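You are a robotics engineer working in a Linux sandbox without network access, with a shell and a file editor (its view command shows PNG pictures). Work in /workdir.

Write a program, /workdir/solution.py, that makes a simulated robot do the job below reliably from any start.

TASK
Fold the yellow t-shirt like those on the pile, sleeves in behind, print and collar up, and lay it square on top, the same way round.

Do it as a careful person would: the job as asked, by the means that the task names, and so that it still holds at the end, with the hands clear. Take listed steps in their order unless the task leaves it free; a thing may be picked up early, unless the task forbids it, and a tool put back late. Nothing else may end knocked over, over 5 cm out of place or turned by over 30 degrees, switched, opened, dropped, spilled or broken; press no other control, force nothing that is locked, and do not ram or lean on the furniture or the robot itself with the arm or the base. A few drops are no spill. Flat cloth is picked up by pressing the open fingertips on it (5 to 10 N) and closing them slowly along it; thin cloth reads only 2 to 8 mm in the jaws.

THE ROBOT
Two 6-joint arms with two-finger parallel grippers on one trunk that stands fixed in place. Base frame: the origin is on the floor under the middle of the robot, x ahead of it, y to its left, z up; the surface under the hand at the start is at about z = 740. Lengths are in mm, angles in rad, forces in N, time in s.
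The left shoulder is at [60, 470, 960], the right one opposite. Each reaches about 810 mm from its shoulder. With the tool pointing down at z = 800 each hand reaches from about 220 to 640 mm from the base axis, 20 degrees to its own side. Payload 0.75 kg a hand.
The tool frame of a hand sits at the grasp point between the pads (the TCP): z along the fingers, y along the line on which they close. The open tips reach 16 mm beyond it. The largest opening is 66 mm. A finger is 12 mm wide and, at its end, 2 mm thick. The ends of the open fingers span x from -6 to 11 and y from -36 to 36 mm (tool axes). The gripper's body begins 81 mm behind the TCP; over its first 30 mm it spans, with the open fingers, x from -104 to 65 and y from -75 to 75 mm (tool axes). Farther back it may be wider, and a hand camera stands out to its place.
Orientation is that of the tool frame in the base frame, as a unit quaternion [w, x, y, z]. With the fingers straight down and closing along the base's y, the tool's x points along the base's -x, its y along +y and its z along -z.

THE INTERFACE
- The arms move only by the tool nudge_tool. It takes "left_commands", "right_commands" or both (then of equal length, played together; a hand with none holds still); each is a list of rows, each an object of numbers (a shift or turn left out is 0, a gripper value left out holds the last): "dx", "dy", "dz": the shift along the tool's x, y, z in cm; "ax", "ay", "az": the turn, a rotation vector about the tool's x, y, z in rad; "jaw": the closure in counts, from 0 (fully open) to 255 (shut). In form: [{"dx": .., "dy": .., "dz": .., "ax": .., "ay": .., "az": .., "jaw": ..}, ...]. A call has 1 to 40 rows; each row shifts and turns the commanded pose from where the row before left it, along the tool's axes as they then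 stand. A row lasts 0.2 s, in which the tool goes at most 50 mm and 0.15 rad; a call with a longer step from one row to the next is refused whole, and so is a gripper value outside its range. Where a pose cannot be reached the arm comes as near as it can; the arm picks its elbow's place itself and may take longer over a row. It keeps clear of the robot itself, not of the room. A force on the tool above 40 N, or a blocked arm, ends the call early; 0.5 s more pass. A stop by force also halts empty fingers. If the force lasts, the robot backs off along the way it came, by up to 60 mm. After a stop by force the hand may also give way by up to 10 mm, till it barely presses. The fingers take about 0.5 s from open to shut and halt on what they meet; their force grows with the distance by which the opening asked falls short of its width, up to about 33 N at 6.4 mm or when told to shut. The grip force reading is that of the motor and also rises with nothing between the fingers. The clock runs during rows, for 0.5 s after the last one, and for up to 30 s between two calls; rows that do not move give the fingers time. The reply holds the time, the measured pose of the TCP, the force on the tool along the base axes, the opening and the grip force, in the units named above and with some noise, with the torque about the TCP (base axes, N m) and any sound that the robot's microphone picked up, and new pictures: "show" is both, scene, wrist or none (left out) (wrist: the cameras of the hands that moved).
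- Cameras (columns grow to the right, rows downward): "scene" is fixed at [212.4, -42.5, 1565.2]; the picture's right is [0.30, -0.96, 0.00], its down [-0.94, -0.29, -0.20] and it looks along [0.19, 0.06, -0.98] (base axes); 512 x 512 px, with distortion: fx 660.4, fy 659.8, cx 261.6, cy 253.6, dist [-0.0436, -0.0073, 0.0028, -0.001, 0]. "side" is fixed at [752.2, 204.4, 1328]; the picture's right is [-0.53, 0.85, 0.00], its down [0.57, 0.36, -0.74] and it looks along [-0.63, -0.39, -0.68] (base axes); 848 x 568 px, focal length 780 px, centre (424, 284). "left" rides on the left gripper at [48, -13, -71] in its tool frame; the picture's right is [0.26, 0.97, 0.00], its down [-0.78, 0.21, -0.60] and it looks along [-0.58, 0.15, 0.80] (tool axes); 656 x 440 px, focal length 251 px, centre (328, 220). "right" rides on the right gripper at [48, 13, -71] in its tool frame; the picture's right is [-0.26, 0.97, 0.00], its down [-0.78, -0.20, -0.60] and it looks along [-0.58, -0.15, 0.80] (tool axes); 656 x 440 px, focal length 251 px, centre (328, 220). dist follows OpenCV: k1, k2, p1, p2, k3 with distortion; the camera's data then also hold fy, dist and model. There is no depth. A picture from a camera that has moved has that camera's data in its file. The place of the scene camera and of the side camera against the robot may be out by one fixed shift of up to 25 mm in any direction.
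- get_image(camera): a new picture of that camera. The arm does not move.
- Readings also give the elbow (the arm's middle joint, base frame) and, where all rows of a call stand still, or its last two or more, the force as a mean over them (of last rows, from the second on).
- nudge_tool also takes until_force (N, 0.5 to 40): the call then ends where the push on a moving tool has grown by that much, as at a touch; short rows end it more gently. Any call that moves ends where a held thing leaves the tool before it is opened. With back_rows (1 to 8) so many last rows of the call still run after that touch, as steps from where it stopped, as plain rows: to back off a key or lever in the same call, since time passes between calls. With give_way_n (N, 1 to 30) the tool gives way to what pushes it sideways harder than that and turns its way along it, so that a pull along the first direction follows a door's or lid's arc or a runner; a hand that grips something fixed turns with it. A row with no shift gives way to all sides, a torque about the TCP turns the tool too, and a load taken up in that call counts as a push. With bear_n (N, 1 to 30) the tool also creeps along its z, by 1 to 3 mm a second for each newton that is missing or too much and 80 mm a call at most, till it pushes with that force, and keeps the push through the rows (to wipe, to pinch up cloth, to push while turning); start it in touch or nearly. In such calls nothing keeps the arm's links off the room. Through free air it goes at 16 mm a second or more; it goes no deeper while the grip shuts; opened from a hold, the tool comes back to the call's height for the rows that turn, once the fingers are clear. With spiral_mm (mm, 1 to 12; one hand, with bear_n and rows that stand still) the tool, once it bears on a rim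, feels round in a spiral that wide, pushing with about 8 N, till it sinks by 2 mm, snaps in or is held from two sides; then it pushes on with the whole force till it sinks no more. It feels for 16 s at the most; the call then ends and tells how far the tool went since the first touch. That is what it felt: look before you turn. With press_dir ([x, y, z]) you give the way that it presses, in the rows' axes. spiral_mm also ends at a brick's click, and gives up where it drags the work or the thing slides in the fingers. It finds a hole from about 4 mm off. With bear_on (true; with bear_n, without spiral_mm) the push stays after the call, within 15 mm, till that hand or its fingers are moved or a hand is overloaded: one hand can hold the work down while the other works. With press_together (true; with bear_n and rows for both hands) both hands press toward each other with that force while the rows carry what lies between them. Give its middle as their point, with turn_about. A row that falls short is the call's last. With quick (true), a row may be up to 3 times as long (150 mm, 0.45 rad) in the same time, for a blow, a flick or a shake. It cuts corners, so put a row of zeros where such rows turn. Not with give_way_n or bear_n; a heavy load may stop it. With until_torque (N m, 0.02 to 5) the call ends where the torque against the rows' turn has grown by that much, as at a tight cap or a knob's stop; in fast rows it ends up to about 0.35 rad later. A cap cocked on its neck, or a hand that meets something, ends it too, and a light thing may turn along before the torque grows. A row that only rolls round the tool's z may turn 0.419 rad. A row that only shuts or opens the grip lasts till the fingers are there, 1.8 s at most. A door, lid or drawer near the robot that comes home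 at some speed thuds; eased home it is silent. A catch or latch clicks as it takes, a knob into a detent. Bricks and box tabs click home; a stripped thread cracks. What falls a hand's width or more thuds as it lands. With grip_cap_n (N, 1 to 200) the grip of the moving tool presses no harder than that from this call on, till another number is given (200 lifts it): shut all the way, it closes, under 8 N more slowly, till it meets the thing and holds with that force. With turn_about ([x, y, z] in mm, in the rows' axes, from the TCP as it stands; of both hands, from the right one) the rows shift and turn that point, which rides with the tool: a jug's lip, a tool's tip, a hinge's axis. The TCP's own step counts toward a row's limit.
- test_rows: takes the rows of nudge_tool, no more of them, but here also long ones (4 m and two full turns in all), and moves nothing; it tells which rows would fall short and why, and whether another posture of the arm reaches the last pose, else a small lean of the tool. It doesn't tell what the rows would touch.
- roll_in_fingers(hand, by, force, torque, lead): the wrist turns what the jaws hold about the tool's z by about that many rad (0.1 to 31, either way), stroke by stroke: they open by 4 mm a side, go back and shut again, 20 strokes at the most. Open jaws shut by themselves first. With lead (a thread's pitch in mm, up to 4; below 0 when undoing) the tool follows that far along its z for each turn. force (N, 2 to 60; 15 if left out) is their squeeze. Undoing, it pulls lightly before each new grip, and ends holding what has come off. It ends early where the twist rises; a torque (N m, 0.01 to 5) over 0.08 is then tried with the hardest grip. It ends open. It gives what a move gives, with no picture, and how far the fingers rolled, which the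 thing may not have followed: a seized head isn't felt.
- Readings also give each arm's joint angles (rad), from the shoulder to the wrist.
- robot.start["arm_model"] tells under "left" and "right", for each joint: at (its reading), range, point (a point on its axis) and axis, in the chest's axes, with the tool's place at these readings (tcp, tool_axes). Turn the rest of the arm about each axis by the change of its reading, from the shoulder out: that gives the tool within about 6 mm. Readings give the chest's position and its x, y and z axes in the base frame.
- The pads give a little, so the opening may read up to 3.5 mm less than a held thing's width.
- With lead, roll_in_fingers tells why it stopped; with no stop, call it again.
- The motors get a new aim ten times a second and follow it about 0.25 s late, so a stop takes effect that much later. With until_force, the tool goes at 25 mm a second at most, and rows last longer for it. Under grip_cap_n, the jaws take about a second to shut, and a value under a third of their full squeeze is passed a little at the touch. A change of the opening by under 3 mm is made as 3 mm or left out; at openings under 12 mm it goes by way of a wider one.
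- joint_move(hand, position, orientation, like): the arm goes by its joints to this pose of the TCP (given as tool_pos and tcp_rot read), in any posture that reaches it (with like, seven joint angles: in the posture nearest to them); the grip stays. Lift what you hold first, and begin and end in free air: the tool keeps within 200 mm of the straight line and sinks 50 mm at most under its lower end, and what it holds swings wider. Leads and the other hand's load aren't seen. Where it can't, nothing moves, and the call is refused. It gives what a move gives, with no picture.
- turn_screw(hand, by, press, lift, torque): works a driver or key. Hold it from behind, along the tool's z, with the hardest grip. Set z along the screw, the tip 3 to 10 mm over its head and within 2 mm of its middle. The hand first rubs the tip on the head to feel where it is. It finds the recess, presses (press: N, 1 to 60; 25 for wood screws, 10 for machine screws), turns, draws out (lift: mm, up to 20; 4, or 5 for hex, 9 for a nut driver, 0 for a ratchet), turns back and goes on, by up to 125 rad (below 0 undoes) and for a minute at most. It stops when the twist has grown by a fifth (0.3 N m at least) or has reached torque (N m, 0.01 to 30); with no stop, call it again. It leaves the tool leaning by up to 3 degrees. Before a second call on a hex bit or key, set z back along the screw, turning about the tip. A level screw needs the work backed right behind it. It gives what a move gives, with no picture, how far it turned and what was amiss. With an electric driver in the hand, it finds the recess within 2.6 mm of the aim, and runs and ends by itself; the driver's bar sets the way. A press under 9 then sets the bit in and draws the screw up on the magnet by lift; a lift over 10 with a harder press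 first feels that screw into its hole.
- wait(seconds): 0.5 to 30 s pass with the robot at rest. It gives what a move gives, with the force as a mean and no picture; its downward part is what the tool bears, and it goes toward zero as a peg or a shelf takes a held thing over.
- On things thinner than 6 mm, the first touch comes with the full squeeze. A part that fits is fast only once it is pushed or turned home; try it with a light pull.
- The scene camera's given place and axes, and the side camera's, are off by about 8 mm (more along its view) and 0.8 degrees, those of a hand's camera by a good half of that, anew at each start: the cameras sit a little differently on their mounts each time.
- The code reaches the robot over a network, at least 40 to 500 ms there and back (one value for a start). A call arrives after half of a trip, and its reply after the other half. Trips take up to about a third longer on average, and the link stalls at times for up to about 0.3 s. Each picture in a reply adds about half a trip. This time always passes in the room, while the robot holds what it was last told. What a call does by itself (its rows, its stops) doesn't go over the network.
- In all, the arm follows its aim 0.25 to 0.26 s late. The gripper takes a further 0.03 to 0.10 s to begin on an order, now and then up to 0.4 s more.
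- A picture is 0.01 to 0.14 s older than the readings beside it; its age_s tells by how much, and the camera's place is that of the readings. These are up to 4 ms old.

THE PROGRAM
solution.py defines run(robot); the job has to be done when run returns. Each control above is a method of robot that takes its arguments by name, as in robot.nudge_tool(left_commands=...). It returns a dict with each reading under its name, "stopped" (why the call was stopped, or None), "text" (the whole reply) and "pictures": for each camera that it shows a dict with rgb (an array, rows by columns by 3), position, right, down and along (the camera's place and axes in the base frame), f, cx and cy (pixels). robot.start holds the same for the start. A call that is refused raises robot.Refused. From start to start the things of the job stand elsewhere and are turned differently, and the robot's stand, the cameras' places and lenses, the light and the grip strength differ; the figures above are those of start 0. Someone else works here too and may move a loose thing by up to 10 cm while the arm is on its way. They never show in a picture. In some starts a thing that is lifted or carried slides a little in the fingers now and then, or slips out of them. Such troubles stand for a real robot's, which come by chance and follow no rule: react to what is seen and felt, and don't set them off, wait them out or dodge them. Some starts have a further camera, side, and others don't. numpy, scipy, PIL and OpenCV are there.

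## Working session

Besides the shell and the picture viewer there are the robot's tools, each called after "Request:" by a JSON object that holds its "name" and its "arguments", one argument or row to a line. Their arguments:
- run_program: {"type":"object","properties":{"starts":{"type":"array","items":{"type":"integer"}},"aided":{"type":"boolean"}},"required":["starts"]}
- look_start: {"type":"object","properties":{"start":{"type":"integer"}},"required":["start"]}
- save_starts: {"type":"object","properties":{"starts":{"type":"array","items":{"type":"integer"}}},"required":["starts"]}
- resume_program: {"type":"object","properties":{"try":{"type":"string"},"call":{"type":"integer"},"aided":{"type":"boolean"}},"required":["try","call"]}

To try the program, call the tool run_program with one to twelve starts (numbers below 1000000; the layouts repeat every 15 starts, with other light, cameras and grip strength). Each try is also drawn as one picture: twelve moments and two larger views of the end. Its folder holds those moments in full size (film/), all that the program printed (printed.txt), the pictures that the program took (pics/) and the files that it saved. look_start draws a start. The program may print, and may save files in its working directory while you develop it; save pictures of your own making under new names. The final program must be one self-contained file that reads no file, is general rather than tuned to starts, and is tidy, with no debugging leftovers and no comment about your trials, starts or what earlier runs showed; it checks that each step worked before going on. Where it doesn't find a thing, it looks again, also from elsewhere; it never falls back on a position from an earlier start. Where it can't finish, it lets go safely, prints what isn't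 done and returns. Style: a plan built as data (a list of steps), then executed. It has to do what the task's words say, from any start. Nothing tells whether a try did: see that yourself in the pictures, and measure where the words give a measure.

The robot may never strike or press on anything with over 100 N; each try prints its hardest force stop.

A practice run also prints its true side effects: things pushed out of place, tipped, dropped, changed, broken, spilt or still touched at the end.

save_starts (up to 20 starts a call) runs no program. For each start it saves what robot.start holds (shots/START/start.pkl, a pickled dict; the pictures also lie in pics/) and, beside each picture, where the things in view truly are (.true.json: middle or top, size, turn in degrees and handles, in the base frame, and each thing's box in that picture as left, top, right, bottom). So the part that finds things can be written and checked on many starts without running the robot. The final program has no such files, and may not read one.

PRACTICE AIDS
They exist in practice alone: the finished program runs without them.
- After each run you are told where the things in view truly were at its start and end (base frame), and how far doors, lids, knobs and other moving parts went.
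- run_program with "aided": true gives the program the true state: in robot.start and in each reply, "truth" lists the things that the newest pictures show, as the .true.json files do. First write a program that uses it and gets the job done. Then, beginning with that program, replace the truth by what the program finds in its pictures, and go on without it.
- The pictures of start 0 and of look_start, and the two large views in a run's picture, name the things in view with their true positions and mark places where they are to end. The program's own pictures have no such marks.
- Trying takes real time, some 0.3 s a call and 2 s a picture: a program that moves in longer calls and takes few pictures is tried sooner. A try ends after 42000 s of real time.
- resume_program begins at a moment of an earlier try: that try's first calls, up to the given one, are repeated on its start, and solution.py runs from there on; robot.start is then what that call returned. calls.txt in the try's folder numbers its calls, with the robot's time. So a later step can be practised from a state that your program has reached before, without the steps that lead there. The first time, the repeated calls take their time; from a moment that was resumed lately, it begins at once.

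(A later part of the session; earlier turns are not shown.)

```bash
cd /workdir; cat src/a_geometry.py
```

```text
"""Fold the t-shirt that lies print down on the table and lay it on the pile.

Lengths are in mm and angles in degrees, in the robot's base frame. A hand's pose is the
array [x, y, z, yaw, tx, ty]: the point between the fingertips, the turn about the vertical
(the jaws close across it), and the way and angle by which the fingers point off the vertical.
"""
from collections import Counter, namedtuple

import cv2
import numpy as np
from scipy.optimize import least_squares
from scipy.spatial.transform import Rotation

HANDS = ("left", "right")
SIDE = {"left": 1, "right": -1}
UP = np.array([0.0, 0.0, 1.0])

TABLE = 740.0
CLOTH = TABLE + 2.5                 # top of the flat shirt
BEAM_FACE, BEAM_TOP = 175.0, 833.0  # the beam that carries the arms
TIP = 16.0                          # the fingertips beyond the TCP
WRIST = 216.0                       # the wrist's centre behind the fingertips
REACH = 575.0                       # the wrist's centre from the shoulder, at the most
NEAREST = 174.0                     # an upright hand from its shoulder's axis, at the least
OPEN = 66.0
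HULL = np.array([(x, y, z) for x in (-104, 65) for y in (-75, 75) for z in (-97, -130)]
                + [(x, y, -55) for x in (-20, 20) for y in (-70, 70)], float)


class Trouble(Exception):
    """A step cannot be brought to its end."""


# ---------------------------------------------------------------- geometry

def unit(angle):
    return np.array([np.cos(np.radians(angle)), np.sin(np.radians(angle))])


def heading(vector):
    return np.degrees(np.arctan2(vector[1], vector[0]))


def wrap(angle, period=360):
    return (angle + period / 2) % period - period / 2


def turn(vector):
    """Rotation matrix of a rotation vector in degrees."""
    return Rotation.from_rotvec(np.radians(vector)).as_matrix()


def pose(xy, z, yaw, tilt=(0, 0)):
    return np.array([xy[0], xy[1], z, yaw, tilt[0], tilt[1]], float)


def shifted(hand_pose, xy=(0, 0), z=0, tilt=(0, 0)):
    return hand_pose + pose(xy, z, 0, tilt)


def axes_of(hand_pose):
    _, _, _, yaw, tx, ty = hand_pose
    return turn([ty, -tx, 0]) @ turn([0, 0, yaw]) @ np.diag([-1.0, 1.0, -1.0])


def mirrored(half):
    """A whole outline from its left half, which ends on the middle line."""
    return np.array(half + [(u, -v) for u, v in half[-2::-1]], float)


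def middle_of(polygon):
    return np.array([polygon[:, 0].max() / 2, 0])


def signed_distance(points, polygon):
    edges = np.roll(polygon, -1, 0) - polygon
    offsets = points[:, None] - polygon
    along = np.clip((offsets * edges).sum(-1) / (edges ** 2).sum(-1), 0, 1)
    gaps = ((offsets - along[..., None] * edges) ** 2).sum(-1)
    k, i = gaps.argmin(1), np.arange(len(points))
    side = edges[k, 0] * offsets[i, k, 1] - edges[k, 1] * offsets[i, k, 0]
    return np.sqrt(gaps[i, k]) * np.where(side < 0, -1, 1)


def softened(errors, scale):
    """Residuals that stop growing beyond scale, so that stray points count little."""
    return errors / np.sqrt(scale ** 2 + errors ** 2)


def fitted_line(x, y):
    """Slope and offset of the line through the points, the farthest fifth left out."""
    line = np.polyfit(x, y, 1)
    for _ in range(3):
        gaps = np.abs(np.polyval(line, x) - y)
        kept = gaps <= np.percentile(gaps, 80)
        line = np.polyfit(x[kept], y[kept], 1)
    return line


class Frame:
    """Place and turn of a garment: u runs toward its collar, v to the left of that."""

    def __init__(self, origin, yaw):
        self.origin, self.yaw = np.array(origin[:2], float), float(yaw)
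        self.axes = np.array([unit(yaw), unit(yaw + 90)])

    @staticmethod
    def placing(uv, xy, yaw):
        return Frame(np.asarray(xy) - Frame((0, 0), yaw).world(uv), yaw)

    def world(self, uv):
        return self.origin + np.asarray(uv, float) @ self.axes

    def local(self, xy):
        return (np.asarray(xy)[..., :2] - self.origin) @ self.axes.T

    def moved(self, pivot, change):
        return Frame.placing(pivot, self.world(pivot) + change[:2], self.yaw + change[2])


class Box(namedtuple("Box", "frame length width flare")):
    """A folded garment, from the middle of the end opposite its collar. It is wider by flare at
    the collar than at that end."""

    def polygon(self):
        near, far = (self.width - self.flare) / 2, (self.width + self.flare) / 2
        return mirrored([(0, near), (self.length - 22, far), (self.length, 53), (self.length - 14, 0)])

    def middle(self):
        return self.frame.world((self.length / 2, 0))


# The flat t-shirt, from the middle of its hem.
HEM_CORNER, ARMPIT, CUFF_LOW, CUFF_HIGH = np.array([(0, 166.5), (264.5, 167), (249, 204), (342.5, 263.5)])
SHIRT = mirrored([HEM_CORNER, ARMPIT, CUFF_LOW, CUFF_HIGH, (378.5, 207.5), (406, 157.5),
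                  (443.5, 67.5), (455.5, 53.5), (443, 28), (440, 0)])
MIDDLE = middle_of(SHIRT)
STRIP = Box(None, 448, 185, 0)   # about its size with the sides folded in
PACKET = Box(None, 222, 184, 0)  # and when it is all folded


# ---------------------------------------------------------------- arms

class Arm:
    """One arm's kinematics, with the offsets by which its joints differ from their readings."""

    JOINTS = [0, 1, 3, 4, 5, 6]

    def __init__(self, name, start):
        model, chest = start["arm_model"][name], np.array(start["chest position"])
        self.name = name
        self.points = np.array(model["point"])[self.JOINTS] + chest
        self.axes = np.array(model["axis"])[self.JOINTS]
        self.axes /= np.linalg.norm(self.axes, axis=1)[:, None]
        self.zero = np.array(model["at"])[self.JOINTS]
        self.tcp = np.array(model["tcp"]) + chest
        self.tool = Rotation.from_matrix(np.array(model["tool_axes"]).T).as_matrix()
        self.shoulder = self.points[1]
        self.offsets = np.zeros(6)
        self.read(start)
        self.command = self.joints

    def read(self, reply):
        self.joints = np.array(reply[self.name + "_joint angles"])[self.JOINTS]
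        self.opening = reply[self.name + "_opening"]
        self.push = reply[self.name + "_wrist_force"][2]

    def forward(self, joints):
        """The TCP, the tool's axes, and a point on each joint's axis with that axis."""
        rotation, shift, points, axes = np.eye(3), np.zeros(3), [], []
        steps = Rotation.from_rotvec(self.axes * (joints - self.zero)[:, None]).as_matrix()
        for point, axis, step in zip(self.points, self.axes, steps):
            points.append(rotation @ point + shift)
            axes.append(rotation @ axis)
            rotation = rotation @ step
            shift = points[-1] - rotation @ point
        return rotation @ self.tcp + shift, rotation @ self.tool, np.array(points), np.array(axes)

    def joints_for(self, hand_pose, near):
        """The joint readings, close to near, at which the hand truly has this pose."""
        wanted = axes_of(hand_pose)
        target, joints = hand_pose[:3] - TIP * wanted[:, 2], near + self.offsets
        for _ in range(20):
            tcp, tool, points, axes = self.forward(joints)
            error = np.r_[target - tcp, 300 * Rotation.from_matrix(wanted @ tool.T).as_rotvec()]
            if np.abs(error).max() < 0.02:
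                break
            jacobian = np.c_[np.cross(axes, tcp - points), 300 * axes].T
            joints = joints + np.linalg.solve(jacobian.T @ jacobian + 100 * np.eye(6), jacobian.T @ error)
        return joints - self.offsets

    def pose_at(self, joints):
        tcp, tool = self.forward(joints + self.offsets)[:2]
        tip, fingers = tcp + TIP * tool[:, 2], tool[:, 2]
        tilt = np.degrees(np.arccos(np.clip(-fingers[2], -1, 1))) * unit(heading(fingers))
        yaw = heading(turn([-tilt[1], tilt[0], 0]) @ -tool[:, 0])
        return pose(tip, tip[2], self.yaw_near(tip, yaw, 360), tilt)

    def actual(self):
        return self.pose_at(self.joints)

    def aim(self):
        return self.pose_at(self.command)

    def sink_aim(self, z):
        """Note that the aim has crept along the fingers to this height."""
        aim = self.aim()
        fingers = axes_of(aim)[:, 2]
        aim[:3] += fingers * (z - aim[2]) / fingers[2]
        self.command = self.joints_for(aim, self.command)

    def outward(self, xy):
        return heading(xy[:2] - self.shoulder[:2])

    def yaw_near(self, xy, yaw, period=180):
        """The equivalent yaw that rolls the wrist least."""
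        return self.outward(xy) + wrap(yaw - self.outward(xy), period)

    def shortfall(self, hand_pose):
        """By how much the pose is out of reach or too near the beam."""
        tool = axes_of(hand_pose)
        hull = hand_pose[:3] + HULL @ tool.T
        beam = np.minimum(BEAM_FACE + 18 - hull[:, 0], BEAM_TOP + 18 - hull[:, 2]).max()
        return max(np.linalg.norm(hand_pose[:3] - WRIST * tool[:, 2] - self.shoulder) - REACH, beam, 0)

    def eased(self, hand_pose, ways=None):
        """The pose, tilted as little as need be along one of the ways to be within reach and clear."""
        if not self.shortfall(hand_pose):
            return hand_pose
        options = [(angle, shifted(hand_pose, tilt=angle * unit(way)))
                   for angle in range(0, 47, 2) for way in ways or (self.outward(hand_pose), 180)]
        return min(options, key=lambda option: 0.6 * option[0] + self.shortfall(option[1]))[1]

    def eased_path(self, path, ways=None):
        """The same for a path, with the added tilt spread over its rows."""
        added = [self.eased(hand_pose, ways) - hand_pose for hand_pose in path]
        around = [slice(max(k - 2, 0), k + 3) for k in range(len(path))]
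        widened = [max(added[rows], key=np.linalg.norm) for rows in around]
        return [hand_pose + np.mean(widened[rows], 0) for hand_pose, rows in zip(path, around)]

    def balls(self):
        """Spheres (centre, radius) that cover the arm as it stands."""
        tcp, tool, points, _ = self.forward(self.joints + self.offsets)
        chain = [points[1], points[2], points[4], tcp - 110 * tool[:, 2]]
        links = [(a + (b - a) * t, 65) for a, b in zip(chain, chain[1:]) for t in np.linspace(0, 1, 6)]
        return links + [(tcp + tool @ (-20, 0, -105), 120), (tcp + tool @ (0, 0, -30), 65)]
```

```bash
cd /workdir; cat src/b_vision.py; cat dev/x4.py; cat dev/mkl.py; cat dev/eye.py
```

```text
# ---------------------------------------------------------------- seeing

# What the open fingers hide from the left hand's camera, in focal lengths from its centre.
FINGERS = [np.array([(-1.4, -0.40), (-0.22, -0.40), (-0.21, -0.12), (-0.72, 0.9), (-1.4, 0.9)]),
           np.array([(0.23, -0.08), (0.29, -0.21), (0.45, -0.21), (1.4, 0.22), (1.4, 0.9), (0.40, 0.9)])]

Patch = namedtuple("Patch", "middle area")
Pile = namedtuple("Pile", "box top patch")  # the top shirt's outline, its height and its print


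def cloth_masks(rgb):
    """Where a picture shows yellow cloth, and where it shows the purple print."""
    red, green, blue = cv2.split(cv2.GaussianBlur(rgb.astype(np.float32), (0, 0), 0.8))
    strength = np.minimum(red, 1.25 * green) - blue
    hue = (strength > np.maximum(0.3 * red, 30)) & (green > 0.58 * red) & (green < 1.2 * red)
    window = np.ones((7, 7), np.uint8)
    inside = cv2.erode(hue.astype(np.uint8), window) > 0
    yellow = inside | (hue & (strength > 0.5 * cv2.dilate(strength, window)))
    purple = (blue - green > np.maximum(0.3 * blue, 30)) & (red > green)
    return yellow.astype(np.uint8), purple.astype(np.uint8)


def borders(mask, unknown):
    """Points (column, row) on the outer borders of a mask, away from where it is unknown."""
    barred = cv2.dilate(unknown.astype(np.uint8), np.ones((7, 7), np.uint8),
                        borderType=cv2.BORDER_CONSTANT, borderValue=1)
    found = [np.zeros((0, 2))]
    for contour in cv2.findContours(mask.astype(np.uint8), cv2.RETR_EXTERNAL, cv2.CHAIN_APPROX_NONE)[0]:
        ring = contour[:, 0]
        if len(ring) > 60:
            along = np.roll(ring, -3, 0) - np.roll(ring, 3, 0)
            out = np.c_[-along[:, 1], along[:, 0]] / (np.linalg.norm(along, axis=1)[:, None] + 1e-9)
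            smooth = sum(np.roll(ring, k, 0) for k in range(-2, 3)) / 5 + 0.5 * out
            found.append(smooth[barred[ring[:, 1], ring[:, 0]] == 0])
    return np.vstack(found)


class View:
    """A picture, with its camera's place put right by the arm's offsets and the mount's."""

    def __init__(self, name, picture, arms, mount):
        self.name, self.mount, self.rgb = name, mount, picture["rgb"]
        self.arm = arms.get(name)
        self.joints = self.arm.joints if self.arm else None
        self.position = np.array(picture["position"], float)
        self.axes = np.array([picture["right"], picture["down"], picture["along"]], float).T
        self.focal = np.array([picture["f"], picture.get("fy", picture["f"])], float)
        self.centre = np.array([picture["cx"], picture["cy"]], float)
        self.lens = np.array(picture.get("dist", np.zeros(5)), float)
        self.yellow, self.purple = cloth_masks(self.rgb)
        self.hidden = np.zeros(self.yellow.shape, np.uint8)
        if self.arm:
            for finger in FINGERS:
                corners = finger * (SIDE[name], 1) * self.focal + self.centre
                cv2.fillPoly(self.hidden, [corners.astype(np.int32)], 1)
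        for other in arms.values():
            if other is not self.arm:
                self.hide(other.balls())

    def hide(self, balls):
        position, axes = self.placed()
        for centre, radius in balls:
            x, y, depth = (centre - position) @ axes
            if depth > radius and np.hypot(x, y) < 2 * depth:
                column, row = (np.array([x, y]) / depth * self.focal + self.centre).astype(int)
                size = self.focal[0] * radius * np.linalg.norm([x, y, depth]) / depth ** 2
                cv2.circle(self.hidden, (int(column), int(row)), int(size), 1, -1)

    def placed(self):
        position, axes = self.position, self.axes
        if self.arm:
            read_tcp, read_tool = self.arm.forward(self.joints)[:2]
            tcp, tool = self.arm.forward(self.joints + self.arm.offsets)[:2]
            position, axes = tcp + tool @ read_tool.T @ (position - read_tcp), tool @ read_tool.T @ axes
        return position + axes @ self.mount[:3], axes @ turn(self.mount[3:])

    def pixels(self, points):
        position, axes = self.placed()
        local = (points - position) @ axes
        x, y = np.moveaxis(local[..., :2] / np.maximum(local[..., 2:], 1), -1, 0)
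        k1, k2, p1, p2, k3 = self.lens
        square = np.minimum(x * x + y * y, 1)
        gain = 1 + square * (k1 + square * (k2 + square * k3))
        bent = np.stack([x * gain + 2 * p1 * x * y + p2 * (square + 2 * x * x),
                         y * gain + 2 * p2 * x * y + p1 * (square + 2 * y * y)], -1)
        return np.where(local[..., 2:] > 1, np.clip(bent * self.focal + self.centre, -9, 9999), -9)

    def rays(self, pixels):
        flat = ((pixels - self.centre) / self.focal).reshape(-1, 1, 2)
        return np.c_[cv2.undistortPoints(flat, np.eye(3), self.lens)[:, 0], np.ones(len(pixels))]

    def ground(self, rays, z):
        position, axes = self.placed()
        ways = rays @ axes.T
        return position[:2] + ways[:, :2] * ((z - position[2]) / np.minimum(ways[:, 2], -0.05))[:, None]

    def behind_beam(self, xy, z):
        """Whether the sight of these points passes through the beam or ends on its face."""
        position, x = self.placed()[0], xy[..., 0]
        share = min((BEAM_TOP - z) / max(position[2] - z, 1), 1)
        return np.minimum(x, x + (position[0] - x) * share) < BEAM_FACE + 8


class Map:
    """What several views show on a level plane around a place, steep views counting most."""

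    def __init__(self, views, centre, radius, z=CLOTH, step=2.0, share=0.5, flattest=0.35):
        self.centre, self.radius, self.step = np.asarray(centre[:2]), radius, step
        self.corner = self.centre - radius
        ticks = np.arange(0, 2 * radius, step)
        self.xy = self.corner + np.stack(np.meshgrid(ticks, ticks), -1)
        points = np.dstack([self.xy, np.full(self.xy.shape[:2], z)])
        sums = np.zeros(self.xy.shape[:2] + (3,))
        for view in views:
            layers = np.dstack([view.yellow | view.purple, view.purple, 1 - view.hidden]).astype(np.float32)
            seen = cv2.remap(layers, view.pixels(points).astype(np.float32), None, cv2.INTER_LINEAR)
            sight = view.placed()[0] - points
            steep = sight[..., 2] / np.linalg.norm(sight, axis=-1)
            usable = (seen[..., 2] > 0.99) & (steep > flattest) & ~view.behind_beam(self.xy, z)
            sums += seen * (usable * steep ** 8)[..., None]
        self.known = sums[..., 2] > 0
        self.cloth = sums[..., 0] > share * sums[..., 2]
        self.purple = sums[..., 1] / np.maximum(sums[..., 2], 1e-9)

    def edge(self):
        return self.corner + self.step * borders(self.cloth, ~self.known)

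    def filled(self, corners):
        """The share of a polygon that is cloth, as far as it is seen."""
        inside = np.zeros(self.known.shape, np.uint8)
        cv2.fillPoly(inside, [np.round((corners - self.corner) / self.step).astype(np.int32)], 1)
        return (inside & self.cloth).sum() / max((inside & self.known).sum(), 1)

    def differs(self, views):
        """Whether newer views show cloth where the table was bare, or the other way round."""
        newer = Map(views, self.centre, self.radius, step=self.step, flattest=0.7)
        changed = (newer.cloth != self.cloth) & newer.known & self.known
        return cv2.erode(changed.astype(np.uint8), np.ones((int(30 / self.step),) * 2), borderValue=0).any()

    def search(self, polygon, yaws):
        """The frame in which the polygon, with bare table round it, matches best."""
        pivot = middle_of(polygon)
        votes = np.where(self.cloth, 1.0, -0.6).astype(np.float32) * self.known
        half = int(np.linalg.norm(polygon - pivot, axis=1).max() / self.step) + 10
        best = (-np.inf, None)
        for yaw in yaws:
            shape = np.zeros((2 * half + 1,) * 2, np.float32)
            corners = Frame.placing(pivot, (0, 0), yaw).world(polygon) / self.step + half
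            cv2.fillPoly(shape, [np.round(corners).astype(np.int32)], 1)
            kernel = 2 * shape - cv2.dilate(shape, np.ones((2 * int(16 / self.step) + 1,) * 2))
            _, score, _, (column, row) = cv2.minMaxLoc(cv2.filter2D(votes, -1, kernel, borderType=cv2.BORDER_CONSTANT))
            if score > best[0]:
                best = (score, Frame.placing(pivot, self.xy[row, column], yaw))
        return best[1]

    def fit(self, polygon, frame, pivot, where=None):
        """The frame near this one that lays the polygon on the cloth's edge, and how much of the
        edge then lies on it. where(uv) picks the part of the edge that counts."""
        points, change = self.edge(), np.zeros(3)
        for scale in (12, 5, 2):
            local = frame.moved(pivot, change).local(points)
            used = points[(np.abs(signed_distance(local, polygon)) < 40) & (where(local) if where else True)]
            if len(used) * self.step < 50:
                return frame, 0.0

            def gaps(x):
                return signed_distance(frame.moved(pivot, x).local(used), polygon)

            change = least_squares(lambda x: np.r_[softened(gaps(x), scale), x / (30, 30, 8)], change).x
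        return frame.moved(pivot, change), np.mean(np.abs(gaps(change)) < 10)

    def box(self, size, frame):
        """The folded garment of about this size near the frame, or None if it is not seen."""
        points, length, width = self.edge(), size.length, size.width
        for slack in (45, 25):
            u, v = frame.local(points).T
            along, across = (u > 15) & (u < length - 55), np.abs(v) < width / 2 - 15
            parts = [along & (np.abs(v - side * width / 2) < slack) for side in (1, -1)]
            parts += [across & (np.abs(u - end) < slack) for end in (0, length - 10)]
            if min(map(np.count_nonzero, parts)) * self.step < 40:
                return None
            left, right = (fitted_line(u[part], v[part]) for part in parts[:2])
            near, far = np.median(u[parts[2]]), np.percentile(u[parts[3]], 94)
            middle, spread = (left + right) / 2, left - right
            frame = Frame(frame.world((near, np.polyval(middle, near))), frame.yaw + np.degrees(middle[0]))
            length, width = far - near, np.polyval(spread, (near + far) / 2)
        return Box(frame, length, width, spread[0] * length)

    def print_patch(self):
        """The largest purple patch, or None."""
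        count, _, stats, middles = cv2.connectedComponentsWithStats((self.purple > 0.5).astype(np.uint8))
        areas = stats[1:, cv2.CC_STAT_AREA] * self.step ** 2
        if count < 2 or areas.max() < 500:
            return None
        return Patch(self.corner + self.step * middles[1 + areas.argmax()], areas.max())


def pile_in(views, near):
    """The pile whose print is near this place, or None. Its height is that at which the views
    agree about the print, and its collar lies at the end farther from the print."""
    def sharpness(z):
        purple = Map(views, near, 110, z).purple
        return (purple ** 2).sum() / (purple.sum() + 1)

    top = max(range(765, 865, 3), key=sharpness)
    patch = Map(views, near, 150, top).print_patch()
    if patch is None:
        return None
    found = Map(views, near, 230, top - 8, share=0.85)
    frame = found.search(PACKET.polygon(), range(0, 180, 3))
    if frame.local(patch.middle)[0] > PACKET.length / 2:
        frame = Frame(frame.world((PACKET.length, 0)), frame.yaw + 180)
    box = found.box(PACKET, Frame(frame.origin, wrap(frame.yaw)))
    return box and Pile(box, top, patch)


def calibrate(views, arms, mounts, frame):
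    """Fit the joints' offsets, the cameras' mounts and the shirt's frame to its outline in all
    the views. Gives the frame and the share of the outline's points that agree."""
    rays = []
    for view in views:
        pixels = borders(view.yellow, view.hidden)
        rays.append(view.rays(pixels[::len(pixels) // 120 + 1]) if len(pixels) else np.zeros((0, 3)))
    spread = np.r_[40, 40, 5, [1.2, 1.2, 1.2, 3, 2, 2] * 2,
                   np.ravel([[4.5] * 3 + [0.4] * 3 if name in arms else [14] * 3 + [0.7] * 3 for name in mounts])]

    def apply(x):
        for arm, offsets in zip(arms.values(), x[3:15].reshape(2, 6)):
            arm.offsets = np.radians(offsets)
        for mount, values in zip(mounts.values(), x[15:].reshape(-1, 6)):
            mount[:] = values
        return frame.moved(MIDDLE, x[:3])

    def gaps(x, chosen):
        shirt = apply(x)
        return signed_distance(shirt.local(np.vstack([v.ground(r, CLOTH) for v, r in zip(views, chosen)])), SHIRT)

    x = np.zeros(len(spread))
    for scale in (25, 10, 4, 2):
        shirt, chosen = apply(x), []
        for view, ray in zip(views, rays):
            xy = view.ground(ray, CLOTH)
            near = np.abs(signed_distance(shirt.local(xy), SHIRT)) < 20 + 2 * scale
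            chosen.append(ray[near & ~view.behind_beam(xy, CLOTH)])
        x = least_squares(lambda x: np.r_[0.6 * softened(gaps(x, chosen), scale), x / spread], x,
                          x_scale=spread, ftol=1e-3, max_nfev=15).x
    agreeing = np.mean(np.abs(gaps(x, chosen)) < 4)
    return apply(x), agreeing


def setup(v): pass
def eye(j,tag):
    if V.get('eye'): save(j.body,'eye'+tag,j.body.view('left').rgb[::-1,::-1])
def lay(self):
    body,arm=self.body,self.body.arms['right']; packet=self.box
    self.grab({'right':Grip(packet.frame.world((0,-7)),packet.frame.yaw,6,OPEN,10,-90,scoop=24)},CLOTH+6.5,at_corner=False)
    start=body.actual('right'); bite,aside=packet.frame.local(start); log('bite',bite,aside)
    hanging,held=packet.length-bite,Frame(start,packet.frame.yaw); box,top,_=self.pile
    yaw=start[3]+180+wrap(box.frame.yaw-packet.frame.yaw); eased=lambda p:arm.eased(p,(p[3]+90,p[3]-90)); U=unit(box.frame.yaw)
    u,v=np.add(V.get('aim',AIM_OFF),((box.length-packet.length)/2+bite,-aside))
    room=np.linalg.norm(box.frame.world((u,0))-arm.shoulder[:2])-NEAREST; u-=min(room,0); room=max(room,0)
    def P(d,h,t=0):
        for t in np.arange(t,-1,-3):
            p=pose(box.frame.world((u+d,v)),top+4+h,yaw,t*U); w=p[:3]-WRIST*axes_of(p)[:,2]
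            if np.linalg.norm(w[:2]-arm.shoulder[:2])>NEAREST and not arm.shortfall(p): return p
        return eased(pose(box.frame.world((u+d,v)),top+4+h,yaw))
    lift=[eased(pose(held.world((a,b)),start[2]+height,start[3]+turned,dip*unit(held.yaw+turned))) for a,b,height,turned,dip in lifting_course(top+hanging+29-start[2])]
    body.carry({'right':lift[:4]},step=18); body.carry({'right':lift[4:]},step=20); H=P(hanging+25,hanging+25)
    body.carry({'right':[pose((430,min(H[1],-260)),H[2],(lift[-1][3]+yaw)/2)]},step=18); body.carry({'right':[H]*2},step=18)
    if V.get('eye'): body.travel({'left':body.arms['left'].eased(pose((box.middle()[0]+60,max(box.middle()[1]+290,-120)),930,-90,48*unit(-90)))}); eye(self,'a')
    if V.get('snap'):
        A=P(hanging+45,hanging+35,V['snap']); log('snap',A); body.carry({'right':[A]*3},step=18); eye(self,'snap')
    T=V.get('tilt',0); course=laying_course(hanging,room)
    path=[P(d,h,T*np.clip((d-V.get('upto',20))/V.get('ramp',80),0,1)) for d,h in course]; log([int(np.linalg.norm(p[4:])) for p in path])
    body.carry({'right':path[:1]*2},step=18); eye(self,'b')
    for a,c in [(1,6),(6,10),(10,14),(14,21)] if V.get('eye') else [(1,21)]: body.carry({'right':path[a:c]},piece=4,step=25); eye(self,f'l{c}')
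    body.let_go({'right':-min(35,room)*U})
Job.lay_on_pile=lay
"""mkl.py 'run_start ...' exp.py 'settings' -> solution.py that goes on after the second look at the pile"""
import base64,zlib
exec(open('/workdir/dev/judge.py').read().split("if __name__=='__main__':\n    from")[0])
ST=[]
for name in sys.argv[1].split():
    d='/workdir/runs/'+name.replace('_','_start'); f=d+'/state.pkl'
    if not os.path.exists(f):
        views,before,arms,mounts,call=rebuild(d,True)
        patch=Map(before[:3],(400,-400),330,800).print_patch(); old=pile_in(before,patch.middle)
        m=Map(views,(508,9),410); m.known&=m.xy[...,1]>old.box.middle()[1]+145; m.cloth&=m.known
        box=m.box(PACKET,m.search(PACKET.polygon(),1+np.arange(-32,33,4))); flat=lambda b:(b.frame.origin,b.frame.yaw,*b[1:])
        pickle.dump(dict(name=name,arms={h:dict(a.__dict__) for h,a in arms.items()},mounts=mounts,call=call,packet=flat(box),pile=flat(old.box),top=old.top,patch=tuple(old.patch),look=patch.middle),open(f,'wb'))
    ST.append(pickle.load(open(f,'rb'))); print(name,'call',ST[-1]['call'],np.hstack(ST[-1]['packet']),np.hstack(ST[-1]['pile']))
src=''.join(open('/workdir/'+f).read() for f in ['src/a_geometry.py','src/b_vision.py','src/c_body.py','src/d_job.py','dev/harness.py','dev/over.py',sys.argv[2]])
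src+=f'''
import base64,zlib
STS=pickle.loads(zlib.decompress(base64.b64decode({base64.b64encode(zlib.compress(pickle.dumps(ST)))!r})))
SETTINGS={sys.argv[3] if len(sys.argv)>3 else {}}
def run(robot):
    ST=min(STS,key=lambda s:np.abs(s['arms']['right']['joints']-np.array(robot.start['right_joint angles'])[Arm.JOINTS]).sum())
    V.update(SETTINGS.get(int(ST['name'][4:]),SETTINGS)); setup(V); log(ST['name'],V)
    b=Body.__new__(Body); b.robot=Spy(robot); b.mounts=ST['mounts']; b.arms={{}}
    for h,a in ST['arms'].items(): m=b.arms[h]=Arm.__new__(Arm); m.__dict__.update(a); m.read(robot.start)
    m=b.arms['right']; dx,dy,z,yaw,t=LOOK_HIGH[-1]; xy=np.maximum(np.array(ST['look'])+(dx,-dy),(270,-np.inf))
    m.command=m.joints_for(m.eased(pose(xy,z,m.yaw_near(xy,-yaw,360),t*unit(-yaw))),m.joints); m=b.arms['left']; m.command=m.joints_for(REST['left'],m.joints)
    log([b.aim(h)-b.actual(h) for h in HANDS])
    box=lambda n:Box(Frame(*n[:2]),*n[2:])
    j=Job.__new__(Job); JOB.append(j); j.body=b; j.box=box(ST['packet']); j.frame=j.box.frame; j.outline=j.box.polygon(); j.map=None
    j.pile=Pile(box(ST['pile']),ST['top'],Patch(*ST['patch'])); j.tag='end'; j.pviews=[]; j.laid=None
    j.observe=lambda *a:0
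    j.lay_on_pile(); pile,top=j.pile.box,j.pile.top
    pano(b,'end',pile,top); tlog(b,'end',pile.frame)
    if 'after' in globals(): after(j)
'''
open('/workdir/solution.py','w').write(src)
"""eye.py dirs: side views and the end in a row"""
import sys,glob,re,cv2,numpy as np
rows=[]; W=200
for p in sys.argv[1:]:
  for d in sorted(glob.glob(f'/workdir/runs/{p}*')):
    ims=[]
    for f in sorted(glob.glob(d+'/s*.jpg')):
        im=cv2.imread(f)
        if 'eye' in f: im=im[90:440,155:505]
        else: im=im[25:-25,25:-25]
        im=cv2.resize(im,(W,W),interpolation=cv2.INTER_AREA); cv2.putText(im,d[-3:]+f.split('/')[-1][3:-4],(3,13),0,.45,(255,255,255),1); ims.append(im)
    rows.append(ims); o=[]
    for l in open(d+'/log.txt'):
        if l.startswith('TRUTH end '): P=eval(l[l.index('} [[')+2:]); f=lambda p:'%d,%d,%d'%tuple(p); o.append(f"{re.search(r'top_z.: (\d+)',l)[1]} h {f(P[0])} {f(P[1])} n {f(P[4])}")
    print(d.split('/')[-1],' | '.join(o))
n=max(map(len,rows)); per=max(8//n,1); rows=[np.hstack(r+[r[0]*0]*(n-len(r))) for r in rows]
while len(rows)%per: rows.append(rows[0]*0)
cv2.imwrite('/workdir/tmp/m.png',np.vstack([np.hstack(rows[k:k+per]) for k in range(0,len(rows),per)]))
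```

```bash
cd /workdir; OMP_NUM_THREADS=1 python3 dev/judge.py 036; cat dev/harness.py dev/over.py; tail -20 solution.py | cut -c1-200
```

```text
400 pile 222x180 shirt u [ -5 224] v [-99  94] size 229x193 30:-96..92 110:-94..93 190:-84..82 print 1.00 off [ 6.5 -2.7] turn 1
401 pile 221x181 shirt u [  0 225] v [-110  104] size 225x214 30:-102..100 110:-105..103 190:-109..101 print 0.97 off [ 8.3 -1.4] turn -0
402 pile 222x179 shirt u [ -9 228] v [-100  104] size 237x204 30:-99..91 110:-91..103 190:-82..90 print 1.02 off [-4.1 -0.2] turn 6
403 pile 222x179 shirt u [ -4 234] v [-110  106] size 238x216 30:-104..90 110:-99..97 190:-88..105 print 1.01 off [12.5 -2.2] turn 7
404 pile 222x181 shirt u [ -7 229] v [-110   91] size 236x201 30:-109..87 110:-101..89 190:-96..89 print 0.98 off [ -2.5 -13.9] turn 3
405 pile 221x179 shirt u [-10 235] v [-102  101] size 245x203 30:-101..84 110:-89..93 190:-80..100 print 0.95 off [ 3.7 -7.6] turn 8
406 pile 223x181 shirt u [  1 234] v [-103  106] size 233x209 30:-93..102 110:-103..106 190:-97..100 print 0.86 off [15.3 11.8] turn 1
407 pile 222x180 shirt u [ -2 224] v [-104  104] size 226x208 30:-103..92 110:-94..99 190:-94..97 print 1.00 off [14.4 -2.1] turn 5
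408 pile 224x182 shirt u [ -4 231] v [-107  100] size 235x207 30:-105..99 110:-88..96 190:-71..83 print 0.98 off [ 2.8 -3.1] turn 4
409 pile 222x179 shirt u [ -2 225] v [-107   89] size 227x196 30:-106..87 110:-99..85 190:-98..76 print 0.89 off [12.8 -9.6] turn 1
410 pile 220x179 shirt u [ -6 220] v [-102  103] size 226x205 30:-99..102 110:-93..97 190:-90..85 print 0.99 off [3.4 3.4] turn 2
411 pile 221x179 shirt u [  4 219] v [-100   93] size 215x193 30:-100..92 110:-98..88 190:-95..88 print 0.98 off [14.1 -6.6] turn -1
# ======== dev harness
import pickle, time, traceback
np.set_printoptions(precision=1,suppress=True,linewidth=220)
LOG=open('log.txt','w')
def log(*a): print(*a,file=LOG,flush=True)
LAYOUT={(450,47):0,(427,-38):1,(441,-34):2,(462,154):3,(470,106):4,(414,-38):5,(427,-68):6,(436,70):7,(439,106):8,(429,23):9,(447,139):10,(459,93):11,(437,91):12,(431,71):13,(462,153):14}
def layout(robot):
    c=np.array(robot.start['truth'][0]['centre'][:2]); return LAYOUT[min(LAYOUT,key=lambda k:np.linalg.norm(c-k))]
class Spy:
    def __init__(s,robot): s.r=robot; s.start=robot.start; s.Refused=robot.Refused; s.calls=0; s.truth=robot.start.get('truth'); s.last=robot.start; s.n=0
    def __getattr__(s,k):
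        def f(**kw):
            s.calls+=1; r=getattr(s.r,k)(**kw)
            if r.get('truth'): s.truth=r['truth']
            if k!='get_image': s.last=r
            return r
        return f
_play=Body.play
def play(self,paths,openings=None,**o):
    who=[f.name for f in traceback.extract_stack()[-5:-1] if f.name not in('<dictcomp>','run')]
    try: _play(self,paths,openings,**o)
    except Trouble as e: log('   !!',e); print('!!',who[-3:],str(e)[:90]); raise
    finally:
        l=self.robot.last
        if 'travel' not in who or max(np.abs(self.actual(h)-self.aim(h))[:3].max() for h in paths)>14 and who[-1]=='hold':
            log(f"#{self.robot.calls} t={l['time_s']:.0f} w={time.time()%10000:.0f}",'>'.join(who[-3:]),' | '.join(f"{h[0]} {self.actual(h)} e{(self.actual(h)-self.aim(h))[:3]} Fz{l[h+'_wrist_force'][2]} o{l[h+'_opening']}" for h in paths))
Body.play=play
def save(b,tag,rgb):
    b.robot.n+=1; cv2.imwrite(f's{b.robot.n:02d}_{tag}.jpg',rgb[:,:,::-1],[1,92])
def snap(b,tag,*cams):
    for c in cams:
        if c in b.mounts: save(b,tag+'_'+c,b.view(c).rgb)
def mosaic(views,centre,r,z=CLOTH,step=1.0):
    t=np.arange(r,-r,-step); Y,X=np.meshgrid(centre[1]+t,centre[0]+t); P=np.dstack([X,Y,np.full_like(X,z)]); best=np.zeros(X.shape); out=np.zeros(X.shape+(3,),np.uint8)
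    for v in views:
        px=v.pixels(P).astype(np.float32); ok=cv2.remap((1-v.hidden).astype(np.float32),px,None,1)>.99; d=v.placed()[0]-P
        w=ok*(d[...,2]/np.linalg.norm(d,axis=-1))*(2 if v.name=='scene' else 1); k=w>best; out[k]=cv2.remap(v.rgb,px,None,1)[k]; best=np.maximum(best,w)
    return out
def show(b,tag,views,centre,r=330,polys=(),z=CLOTH,m=None):
    im=mosaic(views,centre,r,z); f=lambda xy:np.round(np.c_[centre[1]+r-xy[:,1],centre[0]+r-xy[:,0]]).astype(np.int32)
    for p in polys: cv2.polylines(im,[f(np.array(p))],True,(0,255,255),1)
    if m is not None:
        for x,y in f(m.edge())[::2]: cv2.circle(im,(int(x),int(y)),0,(255,0,0),-1)
    save(b,tag,im)
def dump(b,tag,views,**extra):
    vs=[]
    for v in views:
        d=dict(v.__dict__); d['rgb']=cv2.imencode('.jpg',v.rgb,[1,95])[1]; d['hidden']=cv2.imencode('.png',v.hidden)[1]; d['arm']=None; del d['yellow'],d['purple']; vs.append(d)
    pickle.dump(dict(views=vs,arms={h:dict(a.__dict__) for h,a in b.arms.items()},mounts=b.mounts,calls=b.robot.calls,truth=b.robot.truth,**extra),open(tag+'.pkl','wb'))
def tlog(b,tag,F=None):
    t=[t for t in b.robot.truth or [] if t['name']=='yellow t-shirt']
    if t:
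        t=t[0]; P=np.array(t['own_corners']+[t['neck']]) if 'own_corners' in t else None
        log('TRUTH',tag,'calls',b.robot.calls,{k:v for k,v in t.items() if k not in('name','own_corners','corners','neck')},None if P is None else (np.c_[F.local(P),P[:,2]] if F else P).round().tolist())
def pano(b,tag,pile,top,h=300):
    R='right'; arm=b.arms[R]; c=pile.middle(); vs=[]
    for t in (-18,-2,14,30):
        p=pose((0,0),0,90,t*unit(90)); p[:3]=np.r_[c,top+h]-axes_of(p)@np.array([48,13,-71-TIP]); b.travel({R:arm.eased(p)}); vs.append(b.view(R))
    show(b,tag,vs,c,180,[pile.frame.world(pile.polygon())],z=top+12); return vs
# ======== overlay: logs and pictures round the real job
_attempt=attempt; TAGS=dict(zip([s.what for s in PLAN],'cal pile turned foldA slid foldB back half pile2 end mid neat'.split())); V={}
def attempt(job,step):
    tag=TAGS[step.what]; job.tag=tag; b=job.body; log('STEP',tag)
    ok=None; job.creased=tag=='neat' and job.print_shown()<WHOLE
    try: ok=_attempt(job,step)
    finally:
        if tag in('end','mid') and ok or tag=='neat' and (not ok or job.creased):
            pile,top=job.pile.box,job.pile.top; views=pano(b,tag,pile,top); dump(b,tag,job.pviews,box=(pile.frame.origin,pile.frame.yaw,*pile[1:]),top=top); tlog(b,tag,pile.frame); ptruth(b)
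        if tag=='neat':
                pile,top=job.pile.box,job.pile.top
                if 'after' in globals(): after(job)
                b.travel({'right':b.arms['right'].eased(pose(pile.middle()+(30,235),top+60,-90,12*unit(-90)))},clear=900); save(b,'low',b.view('right').rgb[::-1,::-1])
    log('CHECK',tag,ok,job.frame and (job.middle().round(1),round(job.frame.yaw,1)),job.box and np.array(job.box[1:]))
    if tag in('end','mid','neat'): log('SHOWN',tag,round(job.print_shown(),2))
    if tag.startswith('pile'): log('pile',job.pile.box.middle(),round(job.pile.box.frame.yaw,1),np.array(job.pile.box[1:]),job.pile.top,job.pile.patch); ptruth(b)
    elif tag not in('cal','end','mid','neat'):
        show(b,tag,job.views,job.middle(),330 if not job.box else 260,[job.frame.world(job.outline)],m=job.map); tlog(b,tag,job.frame)
        if not ok or tag=='half': dump(b,tag+('' if ok else '_bad'),job.views,frame=(job.frame.origin,job.frame.yaw))
    return ok
def ptruth(b): log('PILETRUTH',[(t['centre'],t.get('yaw')) for t in b.robot.truth or [] if t['name'].startswith('folded')])
def wrapm(cls,name,before=None,after=None):
    f=getattr(cls,name)
    def g(self,*a,**k):
        if before: before(self,*a,**k)
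        r=f(self,*a,**k)
        if after: after(self,r,*a,**k)
        return r
    setattr(cls,name,g)
wrapm(Job,'mapped',lambda j,views:setattr(j,'views',views))
wrapm(Job,'aimed',None,lambda j,r,g,*a:log(j.tag,'local',r.edge-g.edge,round(r.inward-g.inward,1)))
wrapm(Map,'differs',None,lambda m,r,v:r and (log('DIFFERS',len(v)),print('differs',len(v))))
wrapm(Map,'fit',None,lambda m,r,*a:m.step>1 and log('  fit',round(r[1],2)))
wrapm(Map,'box',None,lambda m,r,*a:log('  box',r and np.array(r[1:])))
wrapm(Map,'print_patch',None,lambda m,r:log('  patch',r))
wrapm(Job,'lying_out',None,lambda j,r,f,s:log('  out',s,{h:f.local(p) for h,p in r.items()}))
JOB=[]
def _letgo(b,sw):
    j=JOB[0]
    if j.tag=='end': tlog(b,'F2',j.pile.box.frame)
wrapm(Body,'let_go',_letgo)
_pile_in=pile_in
def pile_in(views,near):
    JOB[0].pviews=views; r=_pile_in(views,near); log('  pile_in',r and (r.box.middle(),round(r.box.frame.yaw,1),r.top)); return r
wrapm(Job,'__init__',None,lambda j,r,robot:JOB.append(j))
_run=run
def run(robot):
    k=layout(robot); V.update(VARIANTS.get(k,VARIANTS.get(17-k,{}))); log(k,V); setup(V); _run(Spy(robot))
_follow=Body.follow
def follow(b,ways,*a,**k):
    s=V.get('slip')
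    if s and s[0]==JOB[0].tag and 'bear_n' not in k and s[1] in ways:
        del V['slip']; _follow(b,{h:w[:s[2]] for h,w in ways.items()},*a,**k); b.hold([s[1]],[25,25,25,0,0,0]); log('INJECTED'); raise Stopped('injected')
    _follow(b,ways,*a,**k)
Body.follow=follow
wrapm(Map,'filled',None,lambda m,r,*a:log('  filled',round(r,2)))
Job.lay_on_pile=lay

import base64,zlib
STS=pickle.loads(zlib.decompress(base64.b64decode(b'eJzlmnk8VPsbx+0RSpaISlJSXVKKonxPSSo39Wu/irKPsQyzGPuW0tVQMSItlkKkJNJCfQct3FS62hQpW5St/DCS/GbmzPQzXWPccrfXPX+cr/nOOZ/n+T7PeZ7z9n1NkEhMmr4A67CkavpTNSki
SETTINGS=dict(eye=1,snap=78,tilt=45)
def run(robot):
    ST=min(STS,key=lambda s:np.abs(s['arms']['right']['joints']-np.array(robot.start['right_joint angles'])[Arm.JOINTS]).sum())
    V.update(SETTINGS.get(int(ST['name'][4:]),SETTINGS)); setup(V); log(ST['name'],V)
    b=Body.__new__(Body); b.robot=Spy(robot); b.mounts=ST['mounts']; b.arms={}
    for h,a in ST['arms'].items(): m=b.arms[h]=Arm.__new__(Arm); m.__dict__.update(a); m.read(robot.start)
    m=b.arms['right']; dx,dy,z,yaw,t=LOOK_HIGH[-1]; xy=np.maximum(np.array(ST['look'])+(dx,-dy),(270,-np.inf))
    m.command=m.joints_for(m.eased(pose(xy,z,m.yaw_near(xy,-yaw,360),t*unit(-yaw))),m.joints); m=b.arms['left']; m.command=m.joints_for(REST['left'],m.joints)
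    log([b.aim(h)-b.actual(h) for h in HANDS])
    box=lambda n:Box(Frame(*n[:2]),*n[2:])
    j=Job.__new__(Job); JOB.append(j); j.body=b; j.box=box(ST['packet']); j.frame=j.box.frame; j.outline=j.box.polygon(); j.map=None
    j.pile=Pile(box(ST['pile']),ST['top'],Patch(*ST['patch'])); j.tag='end'; j.pviews=[]; j.laid=None
    j.observe=lambda *a:0
    j.lay_on_pile(); pile,top=j.pile.box,j.pile.top
    pano(b,'end',pile,top); tlog(b,'end',pile.frame)
    if 'after' in globals(): after(j)
```

View /workdir/tmp/m.png

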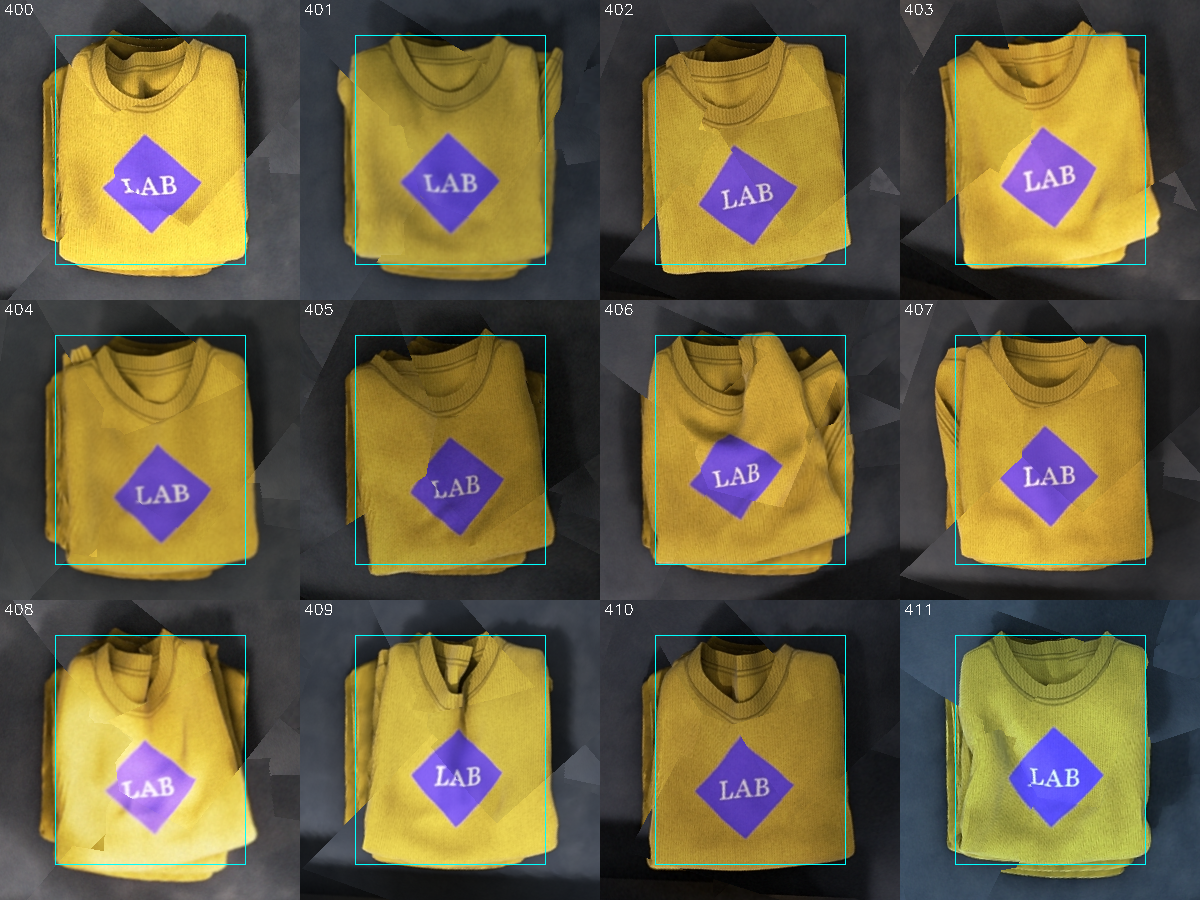

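Request:
{"name": "resume_program", "arguments": {
  "try": "036_start406",
  "call": 241,
  "aided": true
}}

```text
start 406: the program ran to its end; ended at 386 s after 47 calls; force stops 0; side effects: none; picture: runs/037_start406/film.png
truly, at the start (base frame, mm): yellow t-shirt middle [427.0, -38.0, 742.0], its own corners (two of the hem, then the upper outer ends) [[200.0, -210.0, 742.0], [192.0, 123.0, 742.0], [536.0, 217.0, 743.0], [548.0, -288.0, 743.0]], the middle of its top edge [630.0, -33.0, 742.0], 100% lying open; folded yellow t-shirt middle [373.0, -454.0, 792.0], turned -113.0 degrees; folded yellow t-shirt middle [380.0, -459.0, 771.0], turned -112.0 degrees; folded yellow t-shirt middle [376.0, -449.0, 750.0], turned -114.0 degrees
truly, at the end (base frame, mm): yellow t-shirt middle [366.0, -446.0, 818.0], its own corners (two of the hem, then the upper outer ends) [[463.0, -464.0, 811.0], [429.0, -570.0, 806.0], [403.0, -419.0, 828.0], [351.0, -494.0, 815.0]], the middle of its top edge [460.0, -489.0, 804.0], 27% lying open; folded yellow t-shirt middle [373.0, -454.0, 792.0], turned -113.0 degrees; folded yellow t-shirt middle [380.0, -459.0, 771.0], turned -112.0 degrees; folded yellow t-shirt middle [376.0, -449.0, 750.0], turned -114.0 degrees
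```

Request:
{"name": "resume_program", "arguments": {
  "try": "036_start408",
  "call": 237,
  "aided": true
}}

```text
start 408: the program ran to its end; ended at 419 s after 49 calls; force stops 0; side effects: none; picture: runs/038_start408/film.png
truly, at the start (base frame, mm): yellow t-shirt middle [462.0, 153.0, 742.0], its own corners (two of the hem, then the upper outer ends) [[279.0, -65.0, 742.0], [196.0, 257.0, 742.0], [511.0, 426.0, 743.0], [636.0, -63.0, 743.0]], the middle of its top edge [658.0, 204.0, 742.0], 100% lying open; folded yellow t-shirt middle [412.0, -341.0, 792.0], turned -100.0 degrees; folded yellow t-shirt middle [421.0, -351.0, 771.0], turned -99.0 degrees; folded yellow t-shirt middle [416.0, -345.0, 750.0], turned -101.0 degrees
truly, at the end (base frame, mm): yellow t-shirt middle [413.0, -341.0, 819.0], its own corners (two of the hem, then the upper outer ends) [[537.0, -325.0, 813.0], [516.0, -415.0, 799.0], [421.0, -308.0, 825.0], [414.0, -381.0, 830.0]], the middle of its top edge [523.0, -352.0, 807.0], 25% lying open; folded yellow t-shirt middle [412.0, -341.0, 792.0], turned -100.0 degrees; folded yellow t-shirt middle [421.0, -351.0, 771.0], turned -99.0 degrees; folded yellow t-shirt middle [416.0, -345.0, 750.0], turned -101.0 degrees
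```

```bash
cd /workdir; python3 dev/eye.py 037 038; grep -E "snap|bite|^\[|!!" runs/037_start406/log.txt runs/038_start408/log.txt | cut -c1-220
```

```text
037_start406 848 h 195,16,811 203,-95,806 n 202,-8,804
038_start408 852 h 230,25,813 220,-67,799 n 219,-3,807
runs/037_start406/log.txt:036_406 {'eye': 1, 'snap': 78, 'tilt': 45}
runs/037_start406/log.txt:[array([-2.7,  2.1,  2.7,  0. ,  0.4,  0.7]), array([ 2.8, -3.7,  4.9, -0.3,  0.3, -1.1])]
runs/037_start406/log.txt:bite 44.22458650443926 -2.3857148347960417
runs/037_start406/log.txt:snap [ 550.3 -507.6 1016.6   67.6   72.3  -29.3]
runs/037_start406/log.txt:[45, 45, 45, 45, 45, 45, 45, 45, 38, 28, 17, 7, 0, 0, 0, 0, 0, 0, 0, 0, 0]
runs/038_start408/log.txt:036_408 {'eye': 1, 'snap': 78, 'tilt': 45}
runs/038_start408/log.txt:[array([ 0.8,  0.4,  1. , -0.2, -0. ,  0.1]), array([-1.6, -5.8,  7.8, -0. ,  0.4, -0.5])]
runs/038_start408/log.txt:bite 51.335610182674216 -2.4663392256914243
runs/038_start408/log.txt:snap [ 595.9 -348.7 1006.4   83.    77.5   -9.2]
runs/038_start408/log.txt:[45, 45, 45, 45, 45, 45, 45, 45, 35, 25, 15, 5, 0, 0, 0, 0, 0, 0, 0, 0, 0]
```

View /workdir/tmp/m.png

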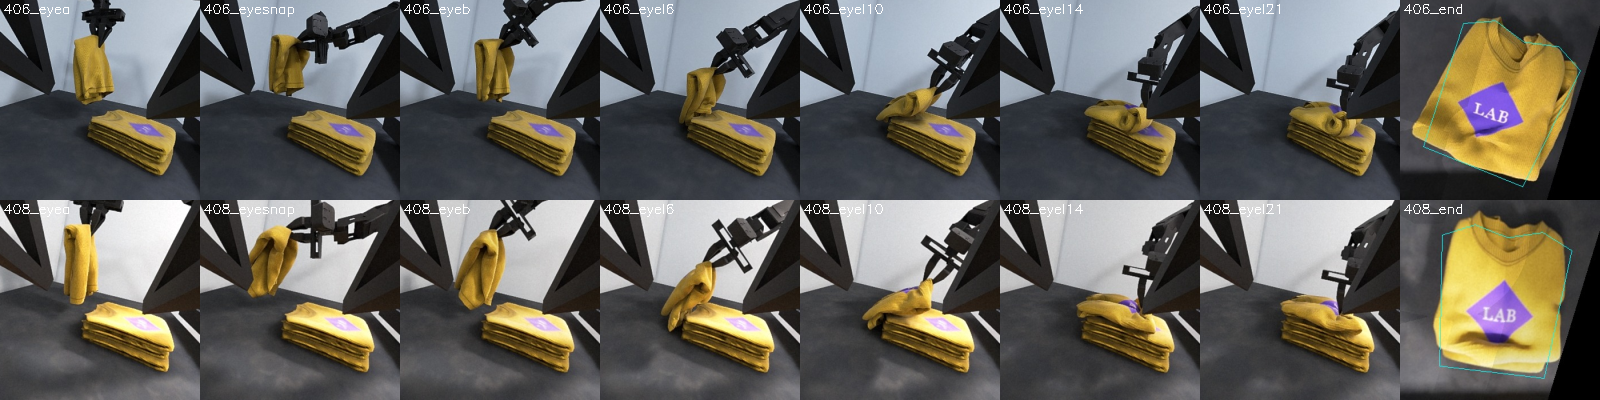

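```bash
cd /workdir; python3 - <<'E'
import cv2,glob,numpy as np
rows=[]
for d in ['runs/037_start406','runs/038_start408']:
    fs=sorted(glob.glob(d+'/s*.jpg')); ims=[]
    for f in [fs[0],fs[1],fs[4],fs[-1]]:
        im=cv2.imread(f)
        if 'eye' in f: im=im[130:400,180:450]
        ims.append(cv2.resize(im,(360,360),interpolation=cv2.INTER_CUBIC))
    rows.append(np.hstack(ims))
cv2.imwrite('tmp/m.png',np.vstack(rows))
E
```

```text
(no output)
```

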